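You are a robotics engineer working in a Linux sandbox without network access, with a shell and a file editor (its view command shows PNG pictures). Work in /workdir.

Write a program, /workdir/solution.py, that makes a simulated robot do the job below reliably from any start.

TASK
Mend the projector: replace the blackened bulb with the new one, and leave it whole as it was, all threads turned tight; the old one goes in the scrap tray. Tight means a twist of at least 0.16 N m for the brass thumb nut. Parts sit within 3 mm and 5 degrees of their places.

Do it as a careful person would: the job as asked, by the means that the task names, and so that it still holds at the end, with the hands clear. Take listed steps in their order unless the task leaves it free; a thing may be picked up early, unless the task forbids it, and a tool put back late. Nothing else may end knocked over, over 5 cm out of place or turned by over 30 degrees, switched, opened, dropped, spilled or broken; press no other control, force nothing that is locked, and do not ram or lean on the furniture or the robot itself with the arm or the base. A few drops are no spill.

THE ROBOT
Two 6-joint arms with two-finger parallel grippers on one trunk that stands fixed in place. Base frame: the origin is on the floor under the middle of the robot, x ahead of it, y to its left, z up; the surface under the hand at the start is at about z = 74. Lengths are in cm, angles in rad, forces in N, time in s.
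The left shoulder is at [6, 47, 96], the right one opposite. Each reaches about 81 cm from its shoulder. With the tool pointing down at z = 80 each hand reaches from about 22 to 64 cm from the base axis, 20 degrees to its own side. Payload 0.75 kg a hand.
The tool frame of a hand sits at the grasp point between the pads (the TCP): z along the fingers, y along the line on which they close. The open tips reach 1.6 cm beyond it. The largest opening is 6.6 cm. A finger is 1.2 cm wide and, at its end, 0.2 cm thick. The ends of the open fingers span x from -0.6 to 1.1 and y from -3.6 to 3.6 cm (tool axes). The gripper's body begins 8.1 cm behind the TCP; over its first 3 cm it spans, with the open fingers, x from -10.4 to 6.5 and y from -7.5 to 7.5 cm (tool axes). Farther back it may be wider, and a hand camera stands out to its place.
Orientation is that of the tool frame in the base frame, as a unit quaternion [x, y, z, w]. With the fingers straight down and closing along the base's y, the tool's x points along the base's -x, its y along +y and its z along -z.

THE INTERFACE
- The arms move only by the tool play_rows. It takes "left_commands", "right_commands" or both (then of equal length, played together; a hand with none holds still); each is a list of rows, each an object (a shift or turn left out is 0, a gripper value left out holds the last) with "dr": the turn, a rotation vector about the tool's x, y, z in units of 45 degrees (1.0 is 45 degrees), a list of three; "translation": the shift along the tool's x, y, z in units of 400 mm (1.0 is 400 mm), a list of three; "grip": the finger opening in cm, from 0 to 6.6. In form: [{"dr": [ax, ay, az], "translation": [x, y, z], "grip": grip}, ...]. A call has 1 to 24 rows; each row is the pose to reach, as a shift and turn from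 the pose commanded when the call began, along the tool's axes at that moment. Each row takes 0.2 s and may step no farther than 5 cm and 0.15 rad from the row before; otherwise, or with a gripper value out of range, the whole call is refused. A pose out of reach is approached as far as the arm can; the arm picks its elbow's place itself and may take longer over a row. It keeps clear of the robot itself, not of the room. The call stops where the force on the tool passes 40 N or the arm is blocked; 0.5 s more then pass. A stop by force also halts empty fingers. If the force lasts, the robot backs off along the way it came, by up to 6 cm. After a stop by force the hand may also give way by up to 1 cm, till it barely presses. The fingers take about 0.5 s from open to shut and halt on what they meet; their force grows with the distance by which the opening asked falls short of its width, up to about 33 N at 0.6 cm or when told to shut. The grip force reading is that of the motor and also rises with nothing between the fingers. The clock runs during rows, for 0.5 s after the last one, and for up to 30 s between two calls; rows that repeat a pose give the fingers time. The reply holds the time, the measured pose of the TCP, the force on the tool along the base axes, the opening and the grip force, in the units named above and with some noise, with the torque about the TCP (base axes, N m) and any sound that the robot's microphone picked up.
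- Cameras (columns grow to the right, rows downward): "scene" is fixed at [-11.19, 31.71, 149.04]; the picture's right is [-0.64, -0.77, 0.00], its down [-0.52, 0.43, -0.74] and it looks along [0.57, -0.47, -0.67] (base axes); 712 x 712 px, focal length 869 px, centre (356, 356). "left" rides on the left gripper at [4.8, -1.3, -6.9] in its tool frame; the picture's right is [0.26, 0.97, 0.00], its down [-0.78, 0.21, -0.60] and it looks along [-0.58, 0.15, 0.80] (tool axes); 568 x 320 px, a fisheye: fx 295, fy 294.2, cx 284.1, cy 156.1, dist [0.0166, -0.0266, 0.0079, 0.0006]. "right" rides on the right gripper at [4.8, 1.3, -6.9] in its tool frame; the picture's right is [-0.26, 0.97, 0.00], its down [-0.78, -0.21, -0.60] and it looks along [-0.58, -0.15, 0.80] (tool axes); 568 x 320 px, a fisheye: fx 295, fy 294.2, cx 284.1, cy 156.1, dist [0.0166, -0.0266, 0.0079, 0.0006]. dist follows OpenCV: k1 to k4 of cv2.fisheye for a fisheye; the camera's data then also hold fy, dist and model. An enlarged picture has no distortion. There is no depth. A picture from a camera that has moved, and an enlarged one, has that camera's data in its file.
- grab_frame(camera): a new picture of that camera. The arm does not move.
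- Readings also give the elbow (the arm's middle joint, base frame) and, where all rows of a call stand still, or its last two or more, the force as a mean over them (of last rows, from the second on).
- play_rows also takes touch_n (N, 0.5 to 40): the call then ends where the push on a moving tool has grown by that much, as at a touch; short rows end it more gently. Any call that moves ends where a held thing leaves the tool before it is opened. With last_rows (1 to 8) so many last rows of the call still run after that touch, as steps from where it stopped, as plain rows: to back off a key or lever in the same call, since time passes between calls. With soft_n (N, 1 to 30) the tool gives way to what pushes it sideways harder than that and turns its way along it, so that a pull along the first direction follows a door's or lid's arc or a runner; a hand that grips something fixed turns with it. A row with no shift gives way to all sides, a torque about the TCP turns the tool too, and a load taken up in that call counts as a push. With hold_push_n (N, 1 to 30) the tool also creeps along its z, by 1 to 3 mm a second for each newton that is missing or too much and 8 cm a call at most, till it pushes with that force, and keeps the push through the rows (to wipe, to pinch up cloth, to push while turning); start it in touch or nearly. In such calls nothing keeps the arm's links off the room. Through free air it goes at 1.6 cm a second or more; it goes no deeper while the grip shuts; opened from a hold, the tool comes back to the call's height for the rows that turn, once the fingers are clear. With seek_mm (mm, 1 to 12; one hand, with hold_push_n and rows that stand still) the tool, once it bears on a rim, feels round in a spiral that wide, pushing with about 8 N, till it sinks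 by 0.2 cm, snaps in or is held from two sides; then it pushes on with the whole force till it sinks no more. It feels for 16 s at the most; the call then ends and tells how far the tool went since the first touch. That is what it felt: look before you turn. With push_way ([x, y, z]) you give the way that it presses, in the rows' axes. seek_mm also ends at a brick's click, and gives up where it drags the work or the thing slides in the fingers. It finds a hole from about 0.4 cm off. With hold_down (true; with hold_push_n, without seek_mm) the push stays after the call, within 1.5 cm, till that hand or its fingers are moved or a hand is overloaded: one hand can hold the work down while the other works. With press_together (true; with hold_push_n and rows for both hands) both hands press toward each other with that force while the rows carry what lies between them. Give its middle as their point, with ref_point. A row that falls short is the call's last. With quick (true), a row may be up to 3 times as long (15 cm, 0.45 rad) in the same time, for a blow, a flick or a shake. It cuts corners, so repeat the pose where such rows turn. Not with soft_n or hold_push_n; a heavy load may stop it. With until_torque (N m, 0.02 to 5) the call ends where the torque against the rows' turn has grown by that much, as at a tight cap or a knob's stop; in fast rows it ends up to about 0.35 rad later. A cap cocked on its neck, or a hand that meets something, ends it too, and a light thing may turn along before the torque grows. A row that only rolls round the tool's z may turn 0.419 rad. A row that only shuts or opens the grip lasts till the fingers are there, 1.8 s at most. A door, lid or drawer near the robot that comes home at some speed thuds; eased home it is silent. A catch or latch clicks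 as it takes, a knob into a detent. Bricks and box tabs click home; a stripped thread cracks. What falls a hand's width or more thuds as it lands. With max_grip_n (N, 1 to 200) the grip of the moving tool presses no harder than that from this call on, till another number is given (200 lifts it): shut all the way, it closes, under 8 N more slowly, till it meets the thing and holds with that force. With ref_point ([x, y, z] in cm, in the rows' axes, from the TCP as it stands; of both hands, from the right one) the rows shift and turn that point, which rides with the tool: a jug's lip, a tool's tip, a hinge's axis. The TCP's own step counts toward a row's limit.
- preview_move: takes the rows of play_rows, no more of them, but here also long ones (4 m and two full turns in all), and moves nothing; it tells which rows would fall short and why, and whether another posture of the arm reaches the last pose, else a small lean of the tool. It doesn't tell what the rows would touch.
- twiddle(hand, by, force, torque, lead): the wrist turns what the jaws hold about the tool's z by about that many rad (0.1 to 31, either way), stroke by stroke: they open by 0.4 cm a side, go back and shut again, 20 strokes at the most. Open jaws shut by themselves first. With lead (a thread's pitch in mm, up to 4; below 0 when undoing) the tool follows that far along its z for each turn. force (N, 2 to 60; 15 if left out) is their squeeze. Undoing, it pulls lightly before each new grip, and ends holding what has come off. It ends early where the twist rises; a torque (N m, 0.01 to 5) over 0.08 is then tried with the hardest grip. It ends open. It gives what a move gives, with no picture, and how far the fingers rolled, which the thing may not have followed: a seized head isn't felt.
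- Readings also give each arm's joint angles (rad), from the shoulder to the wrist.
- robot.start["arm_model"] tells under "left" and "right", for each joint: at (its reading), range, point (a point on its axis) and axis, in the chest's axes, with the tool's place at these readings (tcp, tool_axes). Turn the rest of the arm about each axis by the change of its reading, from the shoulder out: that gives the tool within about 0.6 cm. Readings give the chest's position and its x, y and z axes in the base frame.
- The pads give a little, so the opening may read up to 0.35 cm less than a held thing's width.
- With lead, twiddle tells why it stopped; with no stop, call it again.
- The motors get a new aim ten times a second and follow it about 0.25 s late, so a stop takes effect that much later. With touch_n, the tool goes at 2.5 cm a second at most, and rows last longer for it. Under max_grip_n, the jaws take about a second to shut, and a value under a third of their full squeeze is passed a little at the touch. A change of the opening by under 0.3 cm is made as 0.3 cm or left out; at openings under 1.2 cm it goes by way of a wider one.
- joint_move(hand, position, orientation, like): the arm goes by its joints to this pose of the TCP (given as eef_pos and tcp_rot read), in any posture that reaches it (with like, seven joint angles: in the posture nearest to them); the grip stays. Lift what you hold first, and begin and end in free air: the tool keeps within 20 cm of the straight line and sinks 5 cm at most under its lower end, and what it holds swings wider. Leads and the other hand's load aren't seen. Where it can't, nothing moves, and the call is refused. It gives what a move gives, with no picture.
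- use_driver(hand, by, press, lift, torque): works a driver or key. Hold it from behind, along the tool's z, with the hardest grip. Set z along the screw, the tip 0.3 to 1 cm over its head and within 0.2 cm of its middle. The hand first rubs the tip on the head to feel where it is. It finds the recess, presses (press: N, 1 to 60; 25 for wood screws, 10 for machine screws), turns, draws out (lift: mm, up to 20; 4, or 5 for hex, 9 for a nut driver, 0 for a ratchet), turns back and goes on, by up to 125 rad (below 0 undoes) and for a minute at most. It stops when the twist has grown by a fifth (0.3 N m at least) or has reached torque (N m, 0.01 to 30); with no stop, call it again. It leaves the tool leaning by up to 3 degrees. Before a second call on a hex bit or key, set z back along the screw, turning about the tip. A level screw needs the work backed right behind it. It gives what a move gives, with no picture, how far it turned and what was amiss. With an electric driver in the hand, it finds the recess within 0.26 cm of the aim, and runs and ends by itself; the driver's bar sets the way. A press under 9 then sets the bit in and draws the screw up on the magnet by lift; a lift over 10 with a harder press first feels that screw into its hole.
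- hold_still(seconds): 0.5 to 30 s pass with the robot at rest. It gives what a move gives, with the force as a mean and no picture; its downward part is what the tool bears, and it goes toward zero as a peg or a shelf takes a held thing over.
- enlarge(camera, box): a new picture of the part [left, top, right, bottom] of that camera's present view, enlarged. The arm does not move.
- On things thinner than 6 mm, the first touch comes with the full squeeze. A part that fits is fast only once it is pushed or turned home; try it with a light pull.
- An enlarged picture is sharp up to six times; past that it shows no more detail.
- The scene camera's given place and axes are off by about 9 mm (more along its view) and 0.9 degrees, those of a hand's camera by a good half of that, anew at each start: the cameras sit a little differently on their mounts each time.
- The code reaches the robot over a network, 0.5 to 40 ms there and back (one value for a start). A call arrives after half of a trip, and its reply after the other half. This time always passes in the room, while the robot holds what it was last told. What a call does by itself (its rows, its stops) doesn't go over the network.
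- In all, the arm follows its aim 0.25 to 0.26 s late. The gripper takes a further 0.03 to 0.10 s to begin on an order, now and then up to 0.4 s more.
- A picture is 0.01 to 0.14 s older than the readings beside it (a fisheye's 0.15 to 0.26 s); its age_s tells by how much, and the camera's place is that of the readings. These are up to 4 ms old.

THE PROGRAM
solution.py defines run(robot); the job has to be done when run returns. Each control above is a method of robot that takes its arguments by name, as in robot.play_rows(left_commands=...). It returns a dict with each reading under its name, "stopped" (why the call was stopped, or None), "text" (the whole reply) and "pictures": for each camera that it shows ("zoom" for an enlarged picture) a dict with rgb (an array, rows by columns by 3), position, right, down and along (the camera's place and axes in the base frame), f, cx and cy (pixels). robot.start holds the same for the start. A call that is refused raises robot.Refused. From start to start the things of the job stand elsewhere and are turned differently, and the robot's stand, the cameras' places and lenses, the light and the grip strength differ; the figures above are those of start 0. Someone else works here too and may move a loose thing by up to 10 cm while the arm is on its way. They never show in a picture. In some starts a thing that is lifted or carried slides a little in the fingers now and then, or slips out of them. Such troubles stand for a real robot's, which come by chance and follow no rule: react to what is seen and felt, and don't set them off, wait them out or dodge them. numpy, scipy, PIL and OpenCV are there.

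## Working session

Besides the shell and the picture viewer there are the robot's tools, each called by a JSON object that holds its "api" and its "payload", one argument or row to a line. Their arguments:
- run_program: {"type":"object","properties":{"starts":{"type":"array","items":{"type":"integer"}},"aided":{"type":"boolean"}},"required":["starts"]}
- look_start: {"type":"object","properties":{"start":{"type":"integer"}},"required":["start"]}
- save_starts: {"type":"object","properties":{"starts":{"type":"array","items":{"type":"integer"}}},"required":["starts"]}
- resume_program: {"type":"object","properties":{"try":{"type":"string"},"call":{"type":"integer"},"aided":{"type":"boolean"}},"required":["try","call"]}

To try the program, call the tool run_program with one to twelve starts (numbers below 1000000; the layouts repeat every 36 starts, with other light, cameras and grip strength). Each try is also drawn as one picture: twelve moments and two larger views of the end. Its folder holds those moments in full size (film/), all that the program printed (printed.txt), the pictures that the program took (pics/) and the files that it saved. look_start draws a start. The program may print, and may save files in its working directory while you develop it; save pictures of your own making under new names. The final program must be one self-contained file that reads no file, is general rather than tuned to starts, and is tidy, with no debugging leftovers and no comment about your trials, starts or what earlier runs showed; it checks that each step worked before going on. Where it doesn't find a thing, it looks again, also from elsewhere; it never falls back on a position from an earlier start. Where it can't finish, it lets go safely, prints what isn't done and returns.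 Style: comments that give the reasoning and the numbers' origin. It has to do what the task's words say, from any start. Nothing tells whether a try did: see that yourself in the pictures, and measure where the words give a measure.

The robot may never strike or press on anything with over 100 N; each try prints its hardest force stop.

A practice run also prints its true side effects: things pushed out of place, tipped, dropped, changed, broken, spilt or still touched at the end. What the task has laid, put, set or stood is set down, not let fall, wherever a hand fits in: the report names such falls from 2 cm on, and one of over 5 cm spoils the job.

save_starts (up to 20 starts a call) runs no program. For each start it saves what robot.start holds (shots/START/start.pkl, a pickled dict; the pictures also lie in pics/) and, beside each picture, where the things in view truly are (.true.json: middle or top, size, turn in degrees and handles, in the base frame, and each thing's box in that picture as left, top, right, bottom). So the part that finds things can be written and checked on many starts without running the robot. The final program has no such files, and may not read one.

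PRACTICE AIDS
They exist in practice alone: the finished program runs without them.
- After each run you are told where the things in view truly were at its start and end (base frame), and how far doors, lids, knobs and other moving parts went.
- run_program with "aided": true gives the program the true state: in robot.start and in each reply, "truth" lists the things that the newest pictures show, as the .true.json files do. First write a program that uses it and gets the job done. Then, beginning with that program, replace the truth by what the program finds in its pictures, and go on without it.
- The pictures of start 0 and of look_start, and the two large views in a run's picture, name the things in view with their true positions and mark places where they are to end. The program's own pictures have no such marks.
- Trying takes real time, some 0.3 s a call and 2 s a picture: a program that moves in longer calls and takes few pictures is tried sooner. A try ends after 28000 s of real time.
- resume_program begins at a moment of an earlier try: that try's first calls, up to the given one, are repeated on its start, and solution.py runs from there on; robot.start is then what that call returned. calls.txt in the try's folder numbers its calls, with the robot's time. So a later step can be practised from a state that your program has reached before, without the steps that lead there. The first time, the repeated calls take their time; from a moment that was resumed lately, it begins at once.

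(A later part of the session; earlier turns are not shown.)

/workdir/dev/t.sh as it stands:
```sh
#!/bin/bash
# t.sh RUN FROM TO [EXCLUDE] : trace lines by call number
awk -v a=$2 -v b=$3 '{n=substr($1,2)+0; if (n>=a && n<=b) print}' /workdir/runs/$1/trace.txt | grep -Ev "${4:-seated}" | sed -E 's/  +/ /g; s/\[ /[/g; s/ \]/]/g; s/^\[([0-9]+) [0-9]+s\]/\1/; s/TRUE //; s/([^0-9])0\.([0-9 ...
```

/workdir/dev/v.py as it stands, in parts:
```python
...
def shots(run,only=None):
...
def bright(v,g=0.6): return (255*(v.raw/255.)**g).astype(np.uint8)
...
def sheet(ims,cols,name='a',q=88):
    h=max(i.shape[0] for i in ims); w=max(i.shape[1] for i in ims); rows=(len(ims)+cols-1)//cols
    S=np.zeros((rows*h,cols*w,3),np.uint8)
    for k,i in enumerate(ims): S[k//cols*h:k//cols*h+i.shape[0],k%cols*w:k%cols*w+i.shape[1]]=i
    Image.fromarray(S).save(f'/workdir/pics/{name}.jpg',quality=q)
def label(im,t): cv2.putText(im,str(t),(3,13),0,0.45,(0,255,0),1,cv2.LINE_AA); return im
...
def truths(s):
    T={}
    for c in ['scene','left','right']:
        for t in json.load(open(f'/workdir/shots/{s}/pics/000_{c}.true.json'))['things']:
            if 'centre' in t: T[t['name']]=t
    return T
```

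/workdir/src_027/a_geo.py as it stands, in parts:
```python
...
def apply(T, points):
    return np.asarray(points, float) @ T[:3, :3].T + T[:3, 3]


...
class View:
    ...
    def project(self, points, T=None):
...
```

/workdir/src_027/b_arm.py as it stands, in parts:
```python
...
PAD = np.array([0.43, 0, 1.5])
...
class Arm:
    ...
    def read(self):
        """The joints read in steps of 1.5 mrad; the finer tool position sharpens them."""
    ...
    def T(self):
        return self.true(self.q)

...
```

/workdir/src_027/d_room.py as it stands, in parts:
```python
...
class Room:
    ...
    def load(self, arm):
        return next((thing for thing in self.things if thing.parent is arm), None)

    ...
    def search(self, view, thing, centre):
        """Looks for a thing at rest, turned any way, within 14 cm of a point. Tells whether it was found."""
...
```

```bash
cd /workdir; cat > /tmp/a.py <<'EOF'
exec(open('/workdir/dev/v.py').read())
ims=[]
for run,a,b in (('030_start116',296,307),('030_start134',294,316)):
    L=pickle.load(open(f'runs/{run}/log.pkl','rb'))
    for i in range(a,b+1):
        n,kw,d=L[i-1]; e=d['est']['left']; T=e['T']
        tr=[(np.round(np.array(t['centre'])-[36.7,.1,0],1),t['yaw'],t['tilt']) for t in d.get('truth') or [] if t['name']=='blackened bulb']
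        if i<a+16: print(i,n[:4],f"{d.get('time_s',0):.1f}",apply(T,PAD),'z',T[:3,2],'y',T[:3,1],e['width'],d.get('left_contact_force'),tr,[l for l in d['text'].splitlines() if l.startswith('heard')])
    ims+=[label(bright(v),f'{run[-3:]} {v.call}') for v in shots(run).values() if a<=v.call<=b][:4]
sheet(ims,3)
EOF
OMP_NUM_THREADS=1 python3 /tmp/a.py
```

```text
296 play 601.2 [-11.45  37.17  80.  ] z [-0.6  -0.58 -0.55] y [ 0.   -0.69  0.72] 2.38 [-2.1, 0.0, 2.6] [(array([-11.6,  36.4,  79.1]), 160.0, 52)] []
297 play 602.4 [-11.61  37.13  79.05] z [-0.61 -0.57 -0.55] y [ 0.01 -0.7   0.72] 2.38 [-2.1, -0.1, 0.9] [(array([-11.7,  36.3,  78.1]), 160.0, 52)] []
298 play 603.5 [-11.56  37.15  78.8 ] z [-0.61 -0.57 -0.55] y [ 0.01 -0.7   0.72] 2.38 [-2.4, 0.2, 2.6] [(array([-11.7,  36.3,  77.9]), 160.0, 52)] []
299 play 605.2 [-11.58  37.14  78.48] z [-0.61 -0.57 -0.55] y [ 0.01 -0.7   0.72] 2.38 [-2.2, 0.4, 1.9] [(array([-11.7,  36.3,  77.6]), 160.0, 52)] []
300 play 606.4 [-11.58  37.18  78.14] z [-0.61 -0.57 -0.55] y [ 0.   -0.7   0.72] 2.38 [-1.8, 0.0, 2.4] [(array([-11.7,  36.4,  77.2]), 160.0, 52)] []
301 play 607.5 [-11.59  37.19  77.87] z [-0.61 -0.57 -0.55] y [ 0.   -0.7   0.72] 2.38 [-2.2, 0.7, 2.7] [(array([-11.7,  36.4,  76.9]), 160.0, 52)] []
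302 play 608.7 [-11.55  37.18  77.71] z [-0.61 -0.57 -0.55] y [ 0.   -0.7   0.72] 2.38 [-2.0, 1.8, 7.2] [(array([-11.7,  36.4,  76.8]), 159.0, 52)] []
303 play 609.8 [-11.53  37.18  77.59] z [-0.61 -0.57 -0.55] y [ 0.   -0.7   0.72] 3.98 [-2.4, 0.2, 2.7] [(array([-10.9,  36.4,  75.7]), -164.0, 74)] []
304 play 612.6 [-11.53  37.19  82.23] z [-0.61 -0.57 -0.55] y [ 0.   -0.69  0.72] 3.98 [1.5, -1.3, -3.7] [(array([-27.9,  45.2,  19.7]), 108.0, 88)] []
305 play 613.7 [-11.55  37.19  82.24] z [-0.61 -0.57 -0.55] y [ 0.01 -0.69  0.72] 6.55 [1.7, -0.3, -3.8] [(array([  496.2,   993.9, -6000.7]), 115.0, 106)] ['heard: crash']
306 grab 0.0 [-11.55  37.19  82.24] z [-0.61 -0.57 -0.55] y [ 0.01 -0.69  0.72] 6.55 None [(array([  496.2,   993.9, -6000.7]), 115.0, 106)] []
307 play 618.0 [-15.87  37.61  87.66] z [-0.42 -0.14 -0.9 ] y [-0.76  0.6   0.26] 6.55 [4.3, -0.8, -0.6] [(array([  496.2,   993.9, -6000.7]), 115.0, 106)] []
294 play 600.6 [-11.7   36.82  79.95] z [-0.57 -0.59 -0.57] y [-0.4   0.81 -0.43] 2.35 [-2.0, -0.6, 1.9] [(array([-12.3,  36.3,  79.4]), -1.0, 58)] []
295 play 602.4 [-11.81  36.82  78.83] z [-0.57 -0.59 -0.57] y [-0.41  0.81 -0.42] 2.35 [-3.0, -0.6, 2.9] [(array([-12.5,  36.3,  78.3]), -1.0, 58)] []
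296 play 603.5 [-11.73  36.8   78.56] z [-0.57 -0.59 -0.57] y [-0.41  0.81 -0.42] 2.35 [-3.0, 0.2, 1.4] [(array([-12.4,  36.3,  78.1]), -1.0, 58)] []
297 play 604.6 [-11.75  36.83  78.34] z [-0.57 -0.59 -0.57] y [-0.41  0.81 -0.42] 2.35 [-3.1, 0.0, 1.7] [(array([-12.4,  36.3,  77.8]), -1.0, 58)] []
298 play 606.4 [-11.68  36.82  78.06] z [-0.57 -0.59 -0.57] y [-0.41  0.81 -0.42] 2.35 [-2.2, 0.0, 2.4] [(array([-12.3,  36.3,  77.5]), -1.0, 58)] []
299 play 608.1 [-11.73  36.83  77.8 ] z [-0.57 -0.59 -0.57] y [-0.41  0.81 -0.42] 2.35 [-2.2, -1.0, 3.1] [(array([-12.4,  36.3,  77.3]), -1.0, 58)] []
300 play 609.9 [-11.62  36.83  77.54] z [-0.57 -0.59 -0.57] y [-0.41  0.81 -0.42] 2.35 [-3.0, -0.9, 1.9] [(array([-12.3,  36.3,  77. ]), -1.0, 58)] []
301 play 611.6 [-11.65  36.83  77.25] z [-0.57 -0.59 -0.57] y [-0.41  0.81 -0.42] 2.35 [-1.6, 0.3, 2.5] [(array([-12.3,  36.3,  76.7]), -1.0, 58)] []
302 play 613.3 [-11.53  36.87  77.01] z [-0.57 -0.59 -0.57] y [-0.41  0.81 -0.42] 2.35 [-2.2, 0.2, 6.1] [(array([-12.2,  36.4,  76.5]), -1.0, 58)] []
303 play 615.1 [-11.46  36.81  76.86] z [-0.57 -0.59 -0.57] y [-0.41  0.81 -0.42] 2.35 [2.5, 1.0, 7.3] [(array([-12.2,  36.3,  76.4]), -3.0, 61)] []
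304 play 616.8 [-11.51  36.8   76.82] z [-0.57 -0.59 -0.57] y [-0.41  0.81 -0.42] 2.35 [1.9, 2.0, 7.2] [(array([-12.2,  36.3,  76.4]), -3.0, 61)] []
305 play 618.0 [-11.72  36.76  76.64] z [-0.58 -0.59 -0.57] y [-0.41  0.81 -0.42] 3.97 [0.4, 0.5, 2.5] [(array([-12.1,  36.7,  75.5]), -35.0, 80)] []
306 play 620.7 [-11.74  36.72  81.4 ] z [-0.58 -0.59 -0.56] y [-0.41  0.81 -0.42] 3.97 [2.2, -0.2, -4.1] [(array([-16.9,  41.4,  75.3]), 137.0, 90)] []
307 play 621.8 [-11.81  36.78  81.41] z [-0.58 -0.58 -0.56] y [-0.41  0.81 -0.42] 6.55 [2.0, -0.5, -4.2] [(array([-16.9,  41.4,  75.3]), 137.0, 90)] []
308 grab 0.0 [-11.81  36.78  81.41] z [-0.58 -0.58 -0.56] y [-0.41  0.81 -0.42] 6.55 None [(array([-16.9,  41.4,  75.3]), 137.0, 90)] []
309 play 626.2 [-16.9   39.21  90.69] z [ 0.02  0.   -1.  ] y [0.49 0.87 0.01] 6.55 [3.3, -1.6, 1.3] [(array([-16.9,  41.4,  75.3]), 137.0, 90)] []
```

View /workdir/pics/a.jpg

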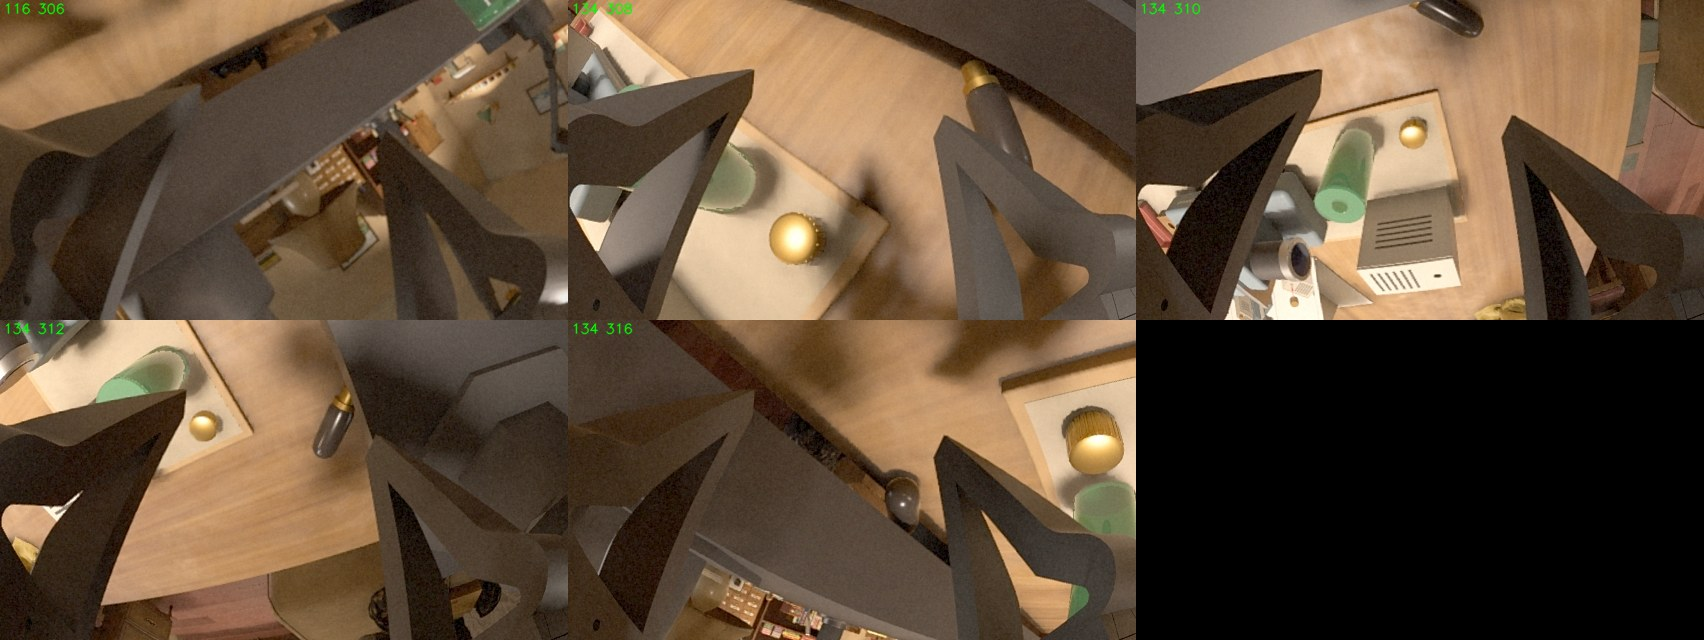

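```bash
cd /workdir; grep "=====\|TROUBLE" runs/030_start133/trace.txt | cut -c1-60 | sed -n '8,22p'; n=$(grep "===== 8" runs/030_start133/trace.txt | head -1 | cut -c2-4); dev/t.sh 030_start133 $n $((n+65)) "seated" | grep -v "NO" | head -40
```

```text
[257 526s] ===== 6 pull the old bulb
[289 593s] ===== 7 lay the old bulb in the tray
[316 653s] ===== 8 stand the new bulb in the socket
[354 742s] TROUBLE the new bulb is not where it was
[357 746s] ===== 1 find the new bulb
[359 749s] ===== 8 stand the new bulb in the socket
[408 819s] ===== 9 press the new bulb home
[433 857s] ===== 10 put the heat glass back
[491 943s] ===== 11 put the cover back
[550 1027s] ===== 12 put the nut on the stud
[676 1187s] TROUBLE the nut does not go into its seat
[679 1191s] ===== 3 set the nut aside
[694 1216s] ===== 12 put the nut on the stud
[817 1378s] TROUBLE the nut does not go into its seat
[820 1382s] ===== 3 set the nut aside
316 match old bulb OK 68 71 .94 [-.2 -18. 76.7] y70 t90 err [-.27 .06 -.13]
316 match old bulb OK 69 71 .94 [-.2 -18. 76.7] y70 t90 err [-.28 .06 -.12]
316 match old bulb OK 69 71 .94 [-.2 -18. 76.7] y70 t90 err [-.28 .06 -.13]
316 match old bulb OK 70 71 .94 [-.2 -18. 76.7] y70 t90 err [-.28 .06 -.13]
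316 search old bulb True [.23 -18.23 76.65] 2.9s [-.48 -17.94 76.57] rot [-116.43 20.46 116.45]
316 ===== 8 stand the new bulb in the socket
316 plan new bulb inf .2s None
316 plan new bulb 8.7 9.1s ('right', 'lean 105', array([.18, .07, -3.05]))
318 travel right [-5.76 -6.88 81.06] q [.97 .85 1.16 -.14 .77 -1.86] err [.17 -.04 .15] .1s
319 match new bulb OK 41 43 .90 [-.7 -5.6 76.3] y-96 t90 err [.02 -.09 .07]
322 match new bulb OK 41 43 .88 [-.6 -5.6 76.3] y-96 t90 err [-.06 .04 -.06]
330 advance right [-4.53 -5.57 77.32] short .09 F [-4.5 -5.4 1.4] err [.16 .09 .18]
331 pinch new bulb 1.39 pad in thing [.05 .15 -2.83]
333 load new bulb OK 31 32 .75 w 1.39 [-.3 -5.4 78.9] y-95 t90 err [-.03 .07 .02]
335 travel right [-12.54 -9.47 78.84] q [.96 .79 1.3 .21 .89 2.46] err [.21 .17 .34] .2s
336 load new bulb OK 31 32 .87 w 1.39 [-12.1 -5.5 78.1] y-174 t89 err [-.18 .05 -.12]
345 advance right [-12.51 -9.46 75.59] short .67 F [2.2 1.8 7.3] err [.2 .18 .64]
349 match new bulb OK 41 50 .88 [-12.2 -5.3 75.3] y180 t90 err [-.17 .06 -.03]
349 plan new bulb 2.5 .4s ('left', 'lean 78', array([.2 , -0. , .26]))
351 travel right [-20.71 -58.47 105.85] q [-.08 -.51 2.03 .01 1.65 -.02] err [-.43 .14 .26] .1s
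353 travel left [-12.34 -4.24 80.64] q [.94 .61 1.56 .12 .81 -.76] err [-.08 -.16 .13] .1s
354 TROUBLE the new bulb is not where it was
357 ===== 1 find the new bulb
358 travel left [-15.31 -.82 92.25] q [1. .42 1.49 -.05 1.27 .04] err [-.13 .29 -.96] .1s
359 match new bulb OK 50 61 .81 [-15.4 4.2 75.3] y-175 t90 err [15.23 -22.39 1.35]
359 match new bulb OK 46 58 .82 [-15.4 4.2 75.3] y-175 t90 err [15.27 -22.43 1.33]
359 match new bulb OK 45 57 .81 [-15.4 4.2 75.3] y-175 t90 err [15.25 -22.42 1.33]
359 match new bulb OK 33 34 .86 [-15.4 4.2 75.3] y-175 t90 err [-.11 -.06 -.05]
359 match new bulb OK 33 34 .88 [-15.4 4.2 75.3] y-175 t90 err [-.18 -.07 -.04]
359 match new bulb OK 32 34 .85 [-15.4 4.2 75.3] y-175 t90 err [-.08 -.04 -.05]
359 search new bulb True [-12.37 -5.24 75.25] 2.8s [-.17 -18.19 76.65] rot [-116.27 20.63 116.39]
359 ===== 8 stand the new bulb in the socket
359 plan new bulb 6.0 .8s ('left', 'lean 50', array([.15, .03, .17]))
360 travel left [-3.14 -16.29 81.] q [1.06 .9 1.18 -.72 .54 1.29] err [.08 .19 -.3] .1s
361 match new bulb OK 52 62 .50 [-15.4 4.2 75.3] y-175 t90 err [15.28 -22.21 1.36]
372 advance left [-.8 -17.53 77.92] short .27 F [-1.4 1.1 7.9] err [-.08 -.31 .42]
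373 pinch new bulb 2.38 pad in thing [-.07 .23 .03]
375 load new bulb OK 36 37 .46 w 2.38 [-15.4 4.2 75.3] y-175 t90 err [15.18 -22.28 3.23]
377 load new bulb OK 36 37 .47 w 2.38 [-15.4 4.2 75.3] y-175 t90 err [15.04 -21.99 3.01]
380 travel left [-1.48 4.16 87.88] q [.96 .44 1.87 -1.34 .71 -1.17] err [-.09 .11 -.02] .5s
```

```bash
cd /workdir; n=$(grep "TROUBLE" runs/030_start120/trace.txt | head -1 | cut -c2-4); W=170 dev/t.sh 030_start120 $((n-40)) $((n+22)) "seated|NO" | head -50
```

```text
127 pinch nut 2.52 pad in thing [-.17 .13 .72]
128 spun left -1.424 lag .000 twist -.063 F [-1.2 2.9 -.1] w 2.53 pad [-.08 -.09 .75] [-.4 -.1 90.3] y-145 t0 err
129 spun left -.002 lag .004 twist -.058 F [-8.1 8. -7.5] w 2.52 pad [.04 -.11 .78] [-.4 -.1 90.4] y-62 t0 err 
130 spun left 1.419 lag .005 twist -.020 F [3.2 -5.5 2.3] w 2.52 pad [.11 .02 .78] [-.4 -.1 90.4] y20 t0 err [
131 spun left 2.838 lag .007 twist -.044 F [-5. 3.1 -.9] w 2.52 pad [-.14 .2 .81] [-.5 -.1 90.4] y102 t0 err 
134 spun left -2.847 lag -.006 twist .003 F [-3.8 3.7 -2.] w 4.23 pad [.26 .79 .5] [-.5 -.1 90.4] y87 t0 err [
135 match projector OK 133 161 .86 [-.3 9.7 82.6] y-91 t0 err [.15 .06 .01]
142 pinch nut 2.53 pad in thing [.01 -.02 .18]
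143 spun left -1.422 lag .007 twist -.069 F [-1.2 1.6 3.6] w 2.49 pad [.14 .15 .21] [-.5 -.1 90.4] y159 t0 err 
144 spun left -.003 lag .006 twist -.057 F [-3. 3.3 -.2] w 2.48 pad [-.06 -.19 .16] [-.5 -.1 90.4] y-121 t0 err
145 spun left 1.410 lag .013 twist -.107 F [3.4 -5.7 7.] w 2.49 pad [.05 .02 .13] [-.5 -.1 90.5] y-41 t0 err 
146 spun left 2.831 lag .005 twist -.096 F [-10.5 9.3 -1.1] w 2.49 pad [-.04 -.01 .11] [-.5 -.2 90.5] y41 t0 err [
149 spun left -2.848 lag -.005 twist -.038 F [-1.3 2.7 -.2] w 4.19 pad [.14 .06 .62] [-.5 -.2 90.5] y41 t0 err [
150 match projector OK 125 150 .91 [-.3 9.6 82.6] y-91 t0 err [.2 .18 .03]
157 pinch nut 2.53 pad in thing [.12 -.09 .88]
158 spun left -1.433 lag .011 twist -.069 F [-4.8 4.1 .4] w 2.53 pad [.15 .15 .86] [-.5 -.2 90.5] y121 t0 err 
159 spun left -.014 lag .007 twist -.056 F [-2. .3 .1] w 2.51 pad [-.07 -.01 .83] [-.5 -.2 90.5] y-151 t0 err
160 spun left 1.412 lag -.000 twist -.051 F [2.2 -5.9 2.6] w 2.51 pad [-.09 .05 .83] [-.4 -.2 90.6] y-69 t1 err 
161 spun left 1.513 lag .007 twist -.096 F [1.9 -4.1 5.5] w 2.51 pad [-.11 -.12 .8] [-.4 -.2 90.6] y-64 t1 err 
163 pull True [92.08, 92.08, 93.23] [-.3 -.2 91.7] y-63 t2 err [.04 .18 -.04]
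164 STOP play_rows stopped in row 8 (left hand): the held thing left the tool; the commanded pose is now the measured one
164 heard: thud
164 TROUBLE stopped in row 8 (left hand): the held thing left the tool
167 ===== 2 unscrew the nut
169 travel left [-.64 .26 95.32] q [.8 .82 .64 .02 1.59 -2.85] err [-.05 .09 .35] .1s
171 match projector OK 162 218 .64 [-.2 9.6 82.6] y-91 t0 err [.15 .1 .02]
174 match projector OK 114 174 .51 [-.2 9.6 82.6] y-91 t0 err [.16 .11 .01]
179 advance left [-.72 .17 91.87] short -.16 F [5.7 -5.1 1.6] err [.12 -.14 -.16]
180 match projector OK 93 149 .39 [-.2 9.6 82.6] y-91 t0 err [.13 .1 .01]
184 TROUBLE the fingers shut to .0 cm on the nut
```

```bash
cd /workdir; cat > dev/w.py <<'EOF'
# w.py RUN SIDE THING A B : pad, width, force and truth of a thing per call
exec(open('/workdir/dev/v.py').read())
import re
run,side,name,a,b=sys.argv[1:6]; s=int(re.search(r'start(\d+)',run).group(1)); o=np.array(truths(s%36)['brass thumb nut']['centre'])*[1,1,0]
L=pickle.load(open(f'runs/{run}/log.pkl','rb'))
for i in range(int(a),int(b)+1):
    n,kw,d=L[i-1]; e=d['est'][side]; T=e['T']
    tr=[f"{np.round(np.array(t['centre'])-o,1)} y{t['yaw']:.0f} t{t['tilt']}" for t in d.get('truth') or [] if name in t['name'] and 'centre' in t]
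    rows=kw.get(side+'_commands',[])
    print(i,n[:4],len(rows),kw.get('max_grip_n',''),f"{d.get('time_s',0):.1f}",apply(T,PAD),'w',e['width'],d.get(side+'_finger_force',''),d.get(side+'_contact_force',''),*tr,*[l for l in d['text'].splitlines() if l.startswith('heard')])
EOF
python3 dev/w.py 030_start120 left nut 160 167; python3 dev/w.py 030_start120 left nut 184 190; n=$(grep "TROUBLE stopped" runs/030_start127/trace.txt | head -1 | cut -c2-4); python3 dev/w.py 030_start127 left nut $((n-5)) $((n+2)); grep -h "STOP" runs/02[0-2]_*/trace.txt runs/030*/trace.txt | wc -l; for f in runs/02[0-2]_*/printed.txt runs/030*/printed.txt; do grep -H "left the tool\|slipped" $f | sed 's/printed.txt:Could not//; s/stopped in//; s/the held thing//; s/runs.//'; done
```

```text
160 play 13  358.8 [-0.43 -0.09 90.57] w 2.51 11.4 [2.2, -5.9, 2.6] [-0.4 -0.2 90.6] y-69 t1
161 play 3  360.0 [-0.4  -0.12 90.56] w 2.51 11.5 [1.9, -4.1, 5.5] [-0.4 -0.2 90.6] y-64 t1
162 play 2 26.0 360.9 [-0.4  -0.12 90.56] w 2.48 24.4 [-3.9, 3.1, 4.3] [-0.4 -0.2 90.6] y-64 t1
163 play 6  362.6 [-0.28 -0.11 91.71] w 2.48 23.9 [-2.7, 2.5, -0.4] [-0.3 -0.2 91.7] y-63 t2
164 play 8  365.4 [-0.09 -0.29 94.44] w 0.0 24.1 [-2.7, 2.8, -1.3] [15.5 -7.6 75.3] y-102 t90 heard: thud
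165 play 3  366.5 [-0.09 -0.44 94.24] w 0.0 24.1 [0.4, 0.3, -3.7] [15.2 -8.8 75.3] y78 t90
166 play 2  367.9 [ 0.   -0.39 94.26] w 1.2 0.2 [6.6, -7.8, -0.3] [15.2 -8.8 75.3] y78 t90
167 play 0  369.0 [ 0.   -0.39 94.26] w 1.2 0.0 [5.6, -7.4, -0.2] [15.2 -8.8 75.3] y78 t90
184 play 2 12.0 398.2 [-0.16 -0.23 90.8 ] w 0.0 13.7 [3.3, -3.0, 1.2] [15.2 -8.8 75.3] y78 t90
185 play 3  399.3 [-0.1  -0.28 91.08] w 0.0 14.3 [1.9, -2.6, 0.2] [15.2 -8.8 75.3] y78 t90
186 play 2  400.5 [-0.08 -0.3  90.73] w 1.2 0.0 [3.0, -3.5, 0.5] [15.2 -8.8 75.3] y78 t90
187 play 0  401.6 [-0.08 -0.3  90.73] w 1.2 0.0 [3.1, -2.4, 0.4] [15.2 -8.8 75.3] y78 t90
188 play 5  403.1 [ 0.1  -0.46 93.66] w 1.2 0.1 [0.7, -0.3, -1.8] [15.2 -8.8 75.3] y78 t90
189 play 15  406.8 [ -2.91   2.8  100.22] w 1.2 0.0 [6.1, -6.7, 0.8] [15.2 -8.8 75.3] y78 t90
190 play 14  410.1 [ -5.77   5.16 104.84] w 1.2 0.0 [1.4, -2.3, -1.6] [15.2 -8.8 75.3] y78 t90
570 play 3  1014.4 [-5.69 36.33 76.7 ] w 4.15 0.0 [1.0, 0.2, 1.7] [-5.7 36.  75.7] y-79 t0
571 play 3  1015.6 [-5.76 36.33 76.23] w 4.15 0.0 [1.5, 0.7, 1.0] [-5.7 36.  75.7] y-79 t0
572 play 3  1016.7 [-5.78 36.24 75.84] w 4.15 0.0 [1.0, 0.3, 2.2] [-5.7 36.  75.7] y-79 t0
573 play 3  1017.8 [-5.76 36.24 75.46] w 4.15 0.1 [2.3, 0.5, 0.8] [-5.7 36.  75.7] y-79 t0
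574 play 2 26.0 1019.3 [-5.85 36.26 75.36] w 2.5 26.4 [2.3, 0.4, 3.9] [-5.7 36.1 75.8] y-79 t0
575 play 8  1021.5 [-5.56 36.17 78.21] w 0.0 22.7 [0.7, 0.5, 0.3] [-5.1 35.8 75.7] y-75 t0
576 play 3  1022.7 [-5.57 36.17 78.23] w 0.0 23.4 [3.3, 0.0, -2.2] [-5.1 35.8 75.7] y-75 t0
577 play 2  1023.6 [-5.58 36.18 78.23] w 1.2 0.1 [3.5, -0.4, -2.4] [-5.1 35.8 75.7] y-75 t0
30
020_start40/printed.txt:trouble unscrew the nut  row 10 (left hand):  left the tool
020_start40/printed.txt:trouble unscrew the nut  row 13 (left hand):  left the tool
020_start45/printed.txt:trouble put the heat glass back  row 8 (left hand):  left the tool
020_start45/printed.txt:trouble put the cover back  row 8 (left hand):  left the tool
020_start47/printed.txt:trouble set the cover aside  row 9 (left hand):  left the tool
021_start40/ stand the new bulb in the socket:  row 5 (right hand):  left the tool
021_start40/ put the nut on the stud:  row 6 (left hand):  left the tool
021_start40/ back off:  row 1 (left hand):  left the tool
021_start40/ back off:  row 3 (left hand):  left the tool
021_start44/ unscrew the nut:  row 7 (left hand):  left the tool
021_start48/ unscrew the nut:  row 12 (left hand):  left the tool
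021_start48/ unscrew the nut:  row 14 (left hand):  left the tool
021_start48/ turn the nut tight:  row 15 (left hand):  left the tool
021_start49/ turn the nut tight:  row 10 (left hand):  left the tool
021_start54/ turn the nut tight:  row 1 (left hand):  left the tool
021_start54/ turn the nut tight:  row 12 (left hand):  left the tool
021_start54/ turn the nut tight:  row 5 (left hand):  left the tool
021_start54/ turn the nut tight:  row 6 (left hand):  left the tool
021_start55/ unscrew the nut:  row 7 (left hand):  left the tool
021_start55/ turn the nut tight:  row 14 (left hand):  left the tool
021_start71/ put the heat glass back:  row 5 (left hand):  left the tool
022_start76/ set the cover aside:  row 18 (left hand):  left the tool
022_start76/ put the nut on the stud:  row 8 (left hand):  left the tool
022_start76/ set the nut aside:  row 19 (left hand):  left the tool
022_start82/ unscrew the nut:  row 9 (left hand):  left the tool
030_start112/ set the heat glass aside:  row 9 (left hand):  left the tool
030_start112/ stand the new bulb in the socket:  row 7 (right hand):  left the tool
030_start120/ unscrew the nut:  row 8 (left hand):  left the tool
030_start127/ put the nut on the stud:  row 7 (left hand):  left the tool
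```

```bash
cd /workdir; dev/t.sh 030_start133 491 640 "seated|NO|travel" | sed -n '8,50p'
```

```text
512 load cover OK 149 153 .96 w 5.74 [4.8 33.2 82.2] y90 t0 err [-.04 -.15 -.06]
515 load cover OK 145 153 .96 w 5.74 [-.2 2.7 95.8] y-91 t1 err [.02 .08 .08]
537 advance left [-.15 2.27 89.44] short -.01 F [5.1 -4.6 -1.5] err [.15 -.06 -0.]
547 advance left [-.15 2.27 87.04] short .68 F [-.2 .2 7.2] err [.09 .03 .68]
548 load cover OK 147 151 .93 w 5.74 [-.1 2.6 84.3] y-91 t0 err [.04 .01 .08]
548 height cover .15 [-.1 2.6 84.3] y-
550 ===== 12 put the nut on the stud
550 plan nut 4.0 .7s ('left', 'lean 1', array([-0. , 0. , .5]))
552 match nut OK 49 51 .93 [-6.1 32.5 75.7] y-160 t180 err [.08 -.07 .11]
555 match nut OK 48 51 .95 [-6.1 32.5 75.7] y-160 t180 err [.06 -.08 .05]
560 advance left [-6.38 32.21 77.01] short .11 F [1.4 .5 1.8] err [.07 -.16 .12]
561 pinch nut 2.45 pad in thing [.1 -.17 .56]
563 load nut OK 28 29 .84 w 2.45 [-5.8 32.2 78.7] y-162 t179 err [.03 -.18 -.1]
566 load nut OK 29 29 .86 w 2.45 [0. -.1 93.1] y-52 t180 err [.01 -.06 -.04]
567 match projector OK 123 127 .88 [0. 9.7 82.6] y-91 t0 err [.01 -.07 0.]
570 advance left [.13 -.41 93.25] short .02 F [1.9 -1.9 1.9] err [.01 .02 .02]
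571 load nut OK 28 29 .86 w 2.45 [-.1 -.1 91.9] y-53 t180 err [-.04 -.03 -.01]
571 match projector OK 120 121 .96 [0. 9.7 82.6] y-91 t0 err [-0. -.08 .03]
584 advance left [.15 -.43 90.86] short 1.46 F [1.5 -.5 14.1] err [.06 .05 1.46]
585 load nut OK 28 29 .90 w 2.45 [0. -.1 90.9] y-53 t180 err [-.06 -.03 .05]
585 height nut .97 [0. -.1 90.9] y-
587 load nut OK 29 29 .89 w 2.45 [-.1 -.1 91.6] y-53 t180 err [-.03 -.04 -.01]
587 height nut 1.60 [-.1 -.1 91.6] y-
587 match projector OK 123 124 .97 [0. 9.7 82.6] y-91 t0 err [.01 -.09 .04]
598 advance left [.13 -.42 90.89] short 1.43 F [-1.1 1.6 11.] err [.02 .09 1.43]
599 load nut OK 29 29 .90 w 2.45 [-.1 -.1 90.9] y-53 t180 err [-.01 .01 .04]
599 height nut .95 [-.1 -.1 90.9] y-
601 load nut OK 29 29 .90 w 2.45 [-.1 0. 91.5] y-53 t180 err [-.05 -.05 .02]
601 height nut 1.52 [-.1 0. 91.5] y-
601 match projector OK 123 127 .95 [0. 9.7 82.6] y-91 t0 err [0. -.08 0.]
610 advance left [-.01 -.32 90.83] short 1.49 F [5.3 -5.6 9.5] err [.04 .1 1.49]
611 load nut OK 28 29 .90 w 2.45 [-.2 0. 90.9] y-53 t179 err [0. -0. .02]
611 height nut .96 [-.2 0. 90.9] y-
613 load nut OK 28 29 .91 w 2.45 [-.3 .1 91.6] y-53 t180 err [-.03 -.01 .01]
613 height nut 1.65 [-.3 .1 91.6] y-
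613 match projector OK 130 137 .96 [0. 9.7 82.6] y-91 t0 err [.01 -.08 .03]
624 advance left [.26 -.49 90.87] short 1.45 F [-2.5 1.7 12.5] err [-.12 .13 1.45]
625 load nut OK 29 29 .90 w 2.45 [-.1 -.1 91.] y-53 t179 err [0. -.04 -.07]
625 height nut .94 [-.1 -.1 91.] y-
627 load nut OK 29 29 .89 w 2.45 [-.1 -.1 91.9] y-53 t180 err [.02 -.07 -.08]
627 match projector OK 117 122 .93 [0. 9.7 82.6] y-91 t0 err [.01 -.07 0.]
638 advance left [.03 -.54 90.85] short 1.46 F [2.7 -4. 11.] err [.05 -.03 1.46]
639 load nut OK 29 29 .90 w 2.45 [-.2 -.3 91.] y-53 t179 err [.05 -.06 -.07]
```

```bash
cd /workdir; n=$(grep "===== 3" runs/030_start133/trace.txt | head -1 | cut -c2-4); dev/t.sh 030_start133 $((n-8)) $((n+22)) "seated"; python3 dev/w.py 030_start133 left nut $((n-3)) $((n+18))
```

```text
153 pinch nut 2.52 pad in thing [.06 -.01 .34]
155 pull True [91.66, 91.66, 92.46] [.9 -.6 91.3] y-111 t90 err [-1. .35 .06]
157 load nut OK 32 43 .24 w 2.47 [.8 -.6 94.1] y-111 t90 err [-.68 .3 -1.76]
159 load nut OK 33 44 .24 w 2.47 [.9 -.6 96.] y-111 t90 err [-.71 .23 -1.74]
159 ===== 3 set the nut aside
162 travel left [-6.12 37.96 80.48] q [-.29 .38 2.09 .6 .91 .9] err [-.15 -.27 .04] .3s
163 load nut OK 29 49 .29 w 2.47 [-6.1 36.1 80.3] y-175 t60 err [0. -.6 -3.72]
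175 advance left [-6.08 37.1 79.34] short .11 F [1.3 .8 1.5] err [.1 -.07 .1]
179 match nut NO 0 39 .06 [-6.2 32.6 75.7] y-160 t180 err [-.09 2.01 .05]
179 ===== 1 find the nut
180 travel left [-11.2 36.07 92.] q [.04 -.09 2.16 -.05 1.08 .02] err [.13 .27 .2] .1s
181 match nut NO 0 38 .19 [-6.2 32.6 75.7] y-160 t180 err [7.39 6.95 -.95]
181 match nut NO 0 38 .19 [-6.2 32.6 75.7] y-160 t180 err [7.23 6.95 -.95]
181 match nut NO 0 51 .23 [-6.2 32.6 75.7] y-160 t180 err [-3.79 1.05 -.95]
181 match nut NO 0 51 .21 [-6.2 32.6 75.7] y-160 t180 err [-.97 10.85 -.95]
181 match nut NO 15 51 .21 [-6.2 32.6 75.7] y-160 t180 err [-2.29 -.4 .05]
181 match nut NO 0 51 .21 [-6.2 32.6 75.7] y-160 t180 err [-.87 10.95 -.95]
181 match nut NO 8 51 .06 [-6.2 32.6 75.7] y-160 t180 err [.08 2.23 .05]
181 search nut False [-5.89 35.91 75.] .3s 
156 play 8  350.5 [-0.02 -0.21 93.79] w 2.47 23.2 [-7.0, 5.9, -2.9] [ 0.8 -0.6 94.1] y-111 t90
157 grab 0  0.0 [-0.02 -0.21 93.79] w 2.47   [ 0.8 -0.6 94.1] y-111 t90
158 play 7  353.4 [ 0.01 -0.26 95.67] w 2.47 22.7 [-6.3, 5.4, -3.3] [ 0.9 -0.6 96. ] y-111 t90
159 grab 0  0.0 [ 0.01 -0.26 95.67] w 2.47   [ 0.9 -0.6 96. ] y-111 t90
160 play 18  358.1 [ 4.76 15.62 95.73] w 2.47 23.0 [7.5, -2.5, -0.5] [ 5.  16.7 95.9] y-4 t103
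161 play 17  362.1 [ 1.16 30.61 90.28] w 2.47 22.8 [6.1, -0.6, -2.0] [ 0.2 30.6 90.7] y116 t84
162 play 17  366.0 [-6.19 36.59 79.43] w 2.47 23.3 [-3.2, -0.1, 0.5] [-6.1 36.1 80.3] y-175 t60
163 grab 0  0.0 [-6.19 36.59 79.43] w 2.47   [-6.1 36.1 80.3] y-175 t60
164 play 9  369.3 [-5.66 36.22 80.83] w 2.47 22.7 [3.3, 0.6, -3.0] [-5.6 35.6 81.5] y-173 t75
165 play 3  370.4 [-5.72 36.18 80.54] w 2.47 23.0 [-0.9, 1.0, 1.1] [-5.7 35.5 81.2] y-173 t75
166 play 3  371.5 [-5.72 36.21 80.32] w 2.47 22.9 [-0.3, 0.4, 1.1] [-5.6 35.6 81. ] y-173 t75
167 play 6  373.2 [-5.75 36.19 80.14] w 2.47 22.8 [0.2, 0.5, 1.0] [-5.7 35.5 80.8] y-173 t75
168 play 6  374.9 [-5.7  36.16 79.89] w 2.47 22.5 [0.7, 0.5, 1.4] [-5.6 35.5 80.5] y-173 t75
169 play 6  376.6 [-5.78 36.34 79.5 ] w 2.47 23.4 [0.3, 0.7, 1.9] [-5.7 35.7 80.1] y-173 t76
170 play 6  378.4 [-5.89 36.15 79.24] w 2.47 22.4 [-1.1, -0.6, 1.6] [-5.8 35.5 79.9] y-173 t75
171 play 6  380.1 [-5.9  36.3  79.02] w 2.47 22.6 [-0.8, 0.0, 1.6] [-5.8 35.6 79.6] y-173 t76
172 play 6  381.8 [-5.93 36.18 78.76] w 2.47 22.9 [0.5, 0.1, 1.5] [-5.9 35.5 79.4] y-173 t75
173 play 6  383.5 [-6.08 36.35 78.32] w 2.47 23.1 [-3.5, -0.5, 0.8] [-6.  35.7 79. ] y-173 t76
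174 play 6  385.2 [-5.97 36.22 78.14] w 2.47 22.9 [-1.0, 0.3, 1.0] [-5.9 35.6 78.8] y-173 t75
175 play 3  386.3 [-5.94 36.24 78.09] w 2.47 22.8 [1.3, 0.8, 1.5] [-5.9 35.6 78.7] y-173 t75
176 play 2  387.4 [-5.92 36.36 78.06] w 4.18 0.1 [0.4, 0.8, 1.7] [-6.2 32.6 75.7] y-160 t180
177 play 9  389.7 [-6.04 36.33 81.4 ] w 4.18 0.1 [0.0, 0.1, -3.7] [-6.2 32.6 75.7] y-160 t180
```

```bash
cd /workdir; W=175 dev/t.sh 030_start133 128 153 "seated|match" ; python3 dev/w.py 030_start133 left nut 143 156; grep -h " pull " runs/030*/trace.txt runs/022*/trace.txt | sed -E 's/  +/ /g; s/TRUE//; s/err.*//' | cut -d']' -f2- | cut -c1-80
```

```text
129 pinch nut 2.52 pad in thing [.2 -.09 .64]
130 spun left -1.426 lag .006 twist -.076 F [-5.8 5.3 .1] w 2.52 pad [.12 .25 .63] [-.2 -.1 90.4] y156 t0 err 
131 spun left -.005 lag .007 twist -.032 F [-4.6 3.8 .5] w 2.52 pad [-.24 .15 .64] [-.2 -.1 90.4] y-123 t0 err
132 spun left 1.415 lag .008 twist -.091 F [-2.2 -.4 .7] w 2.52 pad [-.15 -.21 .65] [-.2 -.1 90.5] y-42 t0 err 
133 spun left 2.836 lag .007 twist -.077 F [-3.2 2. .3] w 2.52 pad [.18 -.22 .66] [-.2 -.1 90.5] y40 t0 err [
136 spun left -2.845 lag -.006 twist -.056 F [1.7 -1.4 -.7] w 4.2 pad [.1 -.04 .63] [-.2 -.1 90.5] y40 t0 err [
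139 pinch nut 2.54 pad in thing [.41 -.18 .76]
140 spun left -1.429 lag .010 twist -.062 F [-3.2 3.4 -.1] w 2.54 pad [.28 .47 .79] [-.2 -.1 90.5] y120 t0 err 
141 spun left -.009 lag .008 twist -.096 F [1.5 -2.1 3.9] w 2.54 pad [-.39 .27 .78] [-.2 -.1 90.5] y-159 t0 err
142 spun left 1.408 lag .010 twist -.071 F [3.8 -3.9 5.] w 2.54 pad [-.21 -.33 .99] [0. -.1 90.8] y-80 t1 err 
143 spun left 1.587 lag .007 twist -.043 F [-2.5 2.7 -1.] w 2.54 pad [-.14 -.07 1.15] [.1 .1 91.] y-69 t1 err 
146 spun left -2.847 lag -.003 twist -.000 F [.1 .5 .7] w 4.15 pad [.01 .1 .98] [1. -.2 90.5] y-115 t90 er
153 pinch nut 2.52 pad in thing [.06 -.01 .34]
143 play 4  328.0 [-0.16 -0.26 90.95] w 2.54 9.7 [-2.5, 2.7, -1.0] [ 0.1  0.1 91. ] y-69 t1
144 play 2  329.1 [-0.17 -0.25 90.98] w 4.15 0.1 [-4.4, 5.3, -1.7] [ 0.3  1.5 90.5] y-25 t90
145 play 18  333.3 [ 0.06  0.22 90.57] w 4.15 0.0 [-1.2, 0.5, -2.0] [ 1.3  0.2 90.5] y-74 t89
146 play 18  337.4 [ 0.16  0.17 90.79] w 4.15 0.2 [0.1, 0.5, 0.7] [ 1.  -0.2 90.5] y-115 t90
147 grab 0  0.0 [ 0.16  0.17 90.79] w 4.15   [ 1.  -0.2 90.5] y-115 t90
148 play 4  339.1 [ 0.12 -0.39 90.62] w 4.15 0.1 [3.4, -3.2, 1.6] [ 1.  -0.2 90.5] y-115 t90
149 play 4  340.4 [-0.22 -0.24 90.27] w 4.15 0.1 [4.3, -3.9, 1.7] [ 1.  -0.2 90.5] y-115 t90
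150 play 4  341.7 [-0.01 -0.42 90.62] w 4.15 0.2 [-3.3, 3.8, -1.5] [ 1.  -0.2 90.5] y-115 t90
151 play 4  343.0 [-0.05 -0.23 90.33] w 4.15 0.0 [3.5, -3.3, 1.9] [ 1.  -0.2 90.5] y-115 t90
152 play 3  344.1 [-0.03 -0.27 90.33] w 4.15 0.1 [0.7, -0.8, 0.0] [ 1.  -0.2 90.5] y-115 t90
153 play 2 12.0 345.8 [-0.04 -0.26 90.15] w 2.52 11.9 [7.0, -6.7, 0.4] [ 0.9 -0.6 90.5] y-111 t90
154 play 2 26.0 346.7 [-0.04 -0.26 90.15] w 2.47 23.1 [5.9, -4.8, 0.9] [ 0.9 -0.6 90.5] y-111 t90
155 play 6  348.4 [-0.01 -0.27 90.95] w 2.47 23.2 [0.3, -0.1, -2.7] [ 0.9 -0.6 91.3] y-111 t90
156 play 8  350.5 [-0.02 -0.21 93.79] w 2.47 23.2 [-7.0, 5.9, -2.9] [ 0.8 -0.6 94.1] y-111 t90
 pull True [91.74, 91.81, 93.01]  [-0.4 0. 92. ] y-5 t5 
 ===== 6 pull the old bulb
 pull False [91.19, 91.2, 91.17]  [-1.1 -0.1 90.5] y160 t0 
 pull True [92.15, 92.63, 93.41]  [ 0. -0.2 91.9] y-70 t1 
 ===== 6 pull the old bulb
 pull False [91.88, 92.21, 91.91]  [-0.3 0. 90.5] y29 t0 
 pull True [92.52, 93.22, 93.88]  [ 0. 0. 92.2] y-39 t4 
 ===== 6 pull the old bulb
 pull False [91.76, 91.94, 91.81]  [-0.3 -0.1 90.5] y142 t0 
 pull True [91.75, 91.75, 92.56]  [-0.1 0. 91.5] y-40 t0 
 ===== 6 pull the old bulb
 pull False [91.78, 91.95, 91.82]  [-0.3 0. 90.5] y141 t0 
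 pull True [92.08, 92.08, 93.23]  [-0.3 -0.2 91.7] y-63 t2 
 ===== 6 pull the old bulb
 pull True [91.36, 91.79, 92.23]  [-0.6 0.1 91.4] y-23 t1 
 ===== 6 pull the old bulb
 pull False [91.41, 91.41, 91.39]  [-0.9 0. 90.5] y161 t0 
 pull True [92.53, 91.97, 93.79]  [ 0.1 0. 92.8] y-59 t3 
 ===== 6 pull the old bulb
 pull False [91.4, 91.86, 91.45]  [-1.2 -0.2 90.5] y-120 t0 
 pull True [92.09, 92.56, 93.18]  [-0.1 -0.1 91.6] y-28 t3 
 ===== 6 pull the old bulb
 pull False [91.59, 92.01, 91.66]  [-0.8 -0.2 90.5] y147 t0 
 pull True [91.88, 91.87, 92.72]  [-0.1 0. 91.4] y-50 t1 
 ===== 6 pull the old bulb
 pull True [92.05, 92.77, 93.07]  [-0.1 0.1 91.6] y81 t9 
 pull False [91.88, 92.2, 91.94]  [-0.6 -0.1 90.5] y78 t0 
 pull True [91.66, 91.66, 92.46]  [ 0.9 -0.6 91.3] y-111 t90 
 ===== 6 pull the old bulb
 pull True [91.82, 92.19, 92.78]  [-0.4 0.3 91.5] y-82 t3 
 ===== 6 pull the old bulb
 pull True [91.88, 92.48, 92.98]  [-0.2 -0.2 91.6] y-9 t0 
 ===== 6 pull the old bulb
 ===== 6 pull the old bulb
 pull False [91.34, 91.47, 91.31]  [-1. -0.1 90.5] y-158 t0 
 pull True [91.71, 92.15, 92.51]  [ 0. 0. 91.3] y-51 t1 
 ===== 6 pull the old bulb
 pull False [91.76, 91.83, 91.8]  [-0.4 -0.1 90.5] y-22 t0 
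 pull True [91.96, 92.71, 93.29]  [-0.4 0. 92.1] y-8 t5 
 ===== 6 pull the old bulb
 ===== 6 pull the old bulb
 pull True [91.64, 92.36, 92.69]  [-0.6 -0.1 91.7] y141 t26 
 pull True [91.62, 92.05, 92.55]  [-0.8 0.1 91.6] y142 t30 
 pull False [91.41, 91.43, 91.4]  [-0.9 0. 90.5] y141 t0 
 pull True [91.88, 91.89, 92.89]  [-0.2 0. 91.6] y-61 t0 
 ===== 6 pull the old bulb
 pull False [91.8, 92.01, 91.85]  [-0.4 0. 90.5] y110 t0 
 pull False [92.0, 92.07, 92.04]  [-0.5 0. 90.5] y-112 t0 
 pull True [92.14, 92.68, 93.45]  [-0.5 0. 91.9] y-66 t0 
 ===== 6 pull the old bulb
 pull False [91.84, 91.85, 91.86]  [-0.6 0. 90.5] y-25 t0 
 pull False [91.96, 92.18, 92.02]  [-2.3 -0.2 90.5] y111 t0 
 pull False [92.01, 92.31, 92.04]  [-2.8 -0.2 90.5] y156 t0 
 pull False [92.05, 92.09, 92.06]  [-3.1 -0.1 90.5] y-175 t0 
 pull False [91.94, 92.04, 91.93]  [-3.4 -0.1 90.5] y-177 t0 
 pull False [91.97, 92.21, 91.98]  [-3.4 -0.1 90.5] y-131 t0 
 pull True [92.11, 92.19, 93.04]  [-3.4 -0.1 91.6] y-85 t0 
 ===== 6 pull the old bulb
 pull False [92.02, 92.19, 92.05]  [-3.8 -0.1 90.5] y-163 t0 
 pull False [91.7, 91.71, 91.69]  [-1.5 -0.1 90.5] y128 t0 
 pull False [91.69, 91.7, 91.69]  [-1.6 -0.1 90.5] y173 t0 
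 pull False [91.69, 91.68, 91.69]  [-1.6 -0.1 90.5] y-160 t0 
 pull False [91.71, 92.38, 91.72]  [-2. -0.2 90.5] y-162 t0 
 pull False [91.74, 91.73, 91.71]  [-2.1 -0.1 90.5] y-116 t0 
 pull True [92.07, 92.79, 93.35]  [-2.2 -0.4 92.2] y-70 t0 
 ===== 6 pull the old bulb
 pull False [91.77, 91.78, 91.78]  [-2.6 -0.2 90.5] y145 t0 
 pull True [91.91, 92.29, 93.18]  [-0.4 0.1 91.9] y-37 t5 
 ===== 6 pull the old bulb
 pull False [91.27, 91.36, 91.27]  [-1. -0.1 90.5] y24 t0 
 pull True [91.81, 91.83, 93.28]  [-1. -0.2 91.8] y-93 t3 
 ===== 6 pull the old bulb
 pull True [91.67, 92.41, 92.72]  [-1.2 -0.1 91.6] y-168 t7 
 pull False [91.46, 91.7, 91.48]  [-1.7 -0.2 90.5] y-176 t0 
 pull False [91.68, 92.1, 91.68]  [-1.4 -0.1 90.5] y-112 t0 
 pull True [91.55, 91.35, 92.25]  [-1.8 -0.1 91.9] y110 t42 
 ===== 6 pull the old bulb
 pull False [91.8, 91.98, 91.97]  [-1.6 -0.2 90.5] y119 t0 
 pull True [91.61, 91.61, 92.38]  [-0.8 -0.1 91.3] y-80 t1 
 ===== 6 pull the old bulb
 pull False [91.92, 92.05, 92.02]  [-1.5 -0.1 90.5] y93 t0 
 pull False [91.75, 91.98, 91.82]  [-1. -0.1 90.5] y-138 t0 
 pull False [91.84, 91.95, 91.85]  [-1.2 -0.1 90.5] y-94 t0 
 pull True [92.07, 92.57, 92.68]  [-1.4 0. 91.4] y-69 t1 
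 ===== 6 pull the old bulb
 pull False [91.89, 92.0, 91.92]  [-1.4 -0.1 90.5] y91 t0 
 pull True [91.74, 91.73, 92.73]  [-0.2 -0.2 91.5] y-72 t1 
 ===== 6 pull the old bulb
 pull False [91.88, 92.0, 91.89]  [-0.7 0. 90.5] y131 t0 
```

```bash
cd /workdir; cat > /tmp/a.py <<'EOF'
exec(open('/workdir/dev/v.py').read())
ims=[]
def crops(run,name,calls=None,n=8,half=36,pred=lambda t:True):
    s=int(run.split('start')[1]); o=np.array(truths(s%36)['brass thumb nut']['centre'])*[1,1,0]; out=[]
    for v in shots(run).values():
        for t in v.truth or []:
            if name in t['name'] and 'centre' in t and pred(t):
                p=np.array(t['centre'])-o; u=v.project(p[None])[0]
                if half<u[0]<568-half and half<u[1]<320-half and not v.mask[int(u[1]),int(u[0])] and np.linalg.norm(p-v.T[:3,3])<30:
                    c=bright(v,0.8)[int(u[1])-half:int(u[1])+half,int(u[0])-half:int(u[0])+half]
                    out.append(label(cv2.resize(c,(180,180),interpolation=cv2.INTER_CUBIC),f"{v.call} t{t['tilt']} d{np.linalg.norm(p-v.T[:3,3]):.0f}"))
    return out[:n]
ims=crops('030_start133','nut',pred=lambda t:t['tilt']>150)+crops('030_start120','nut',pred=lambda t:t['tilt']>50)+crops('030_start127','nut',pred=lambda t:t['centre'][2]<77)
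sheet(ims,8)
EOF
OMP_NUM_THREADS=1 python3 /tmp/a.py; sed -n 3,13p /tmp/a.py > dev/crops.py
```

```text
(no output)
```

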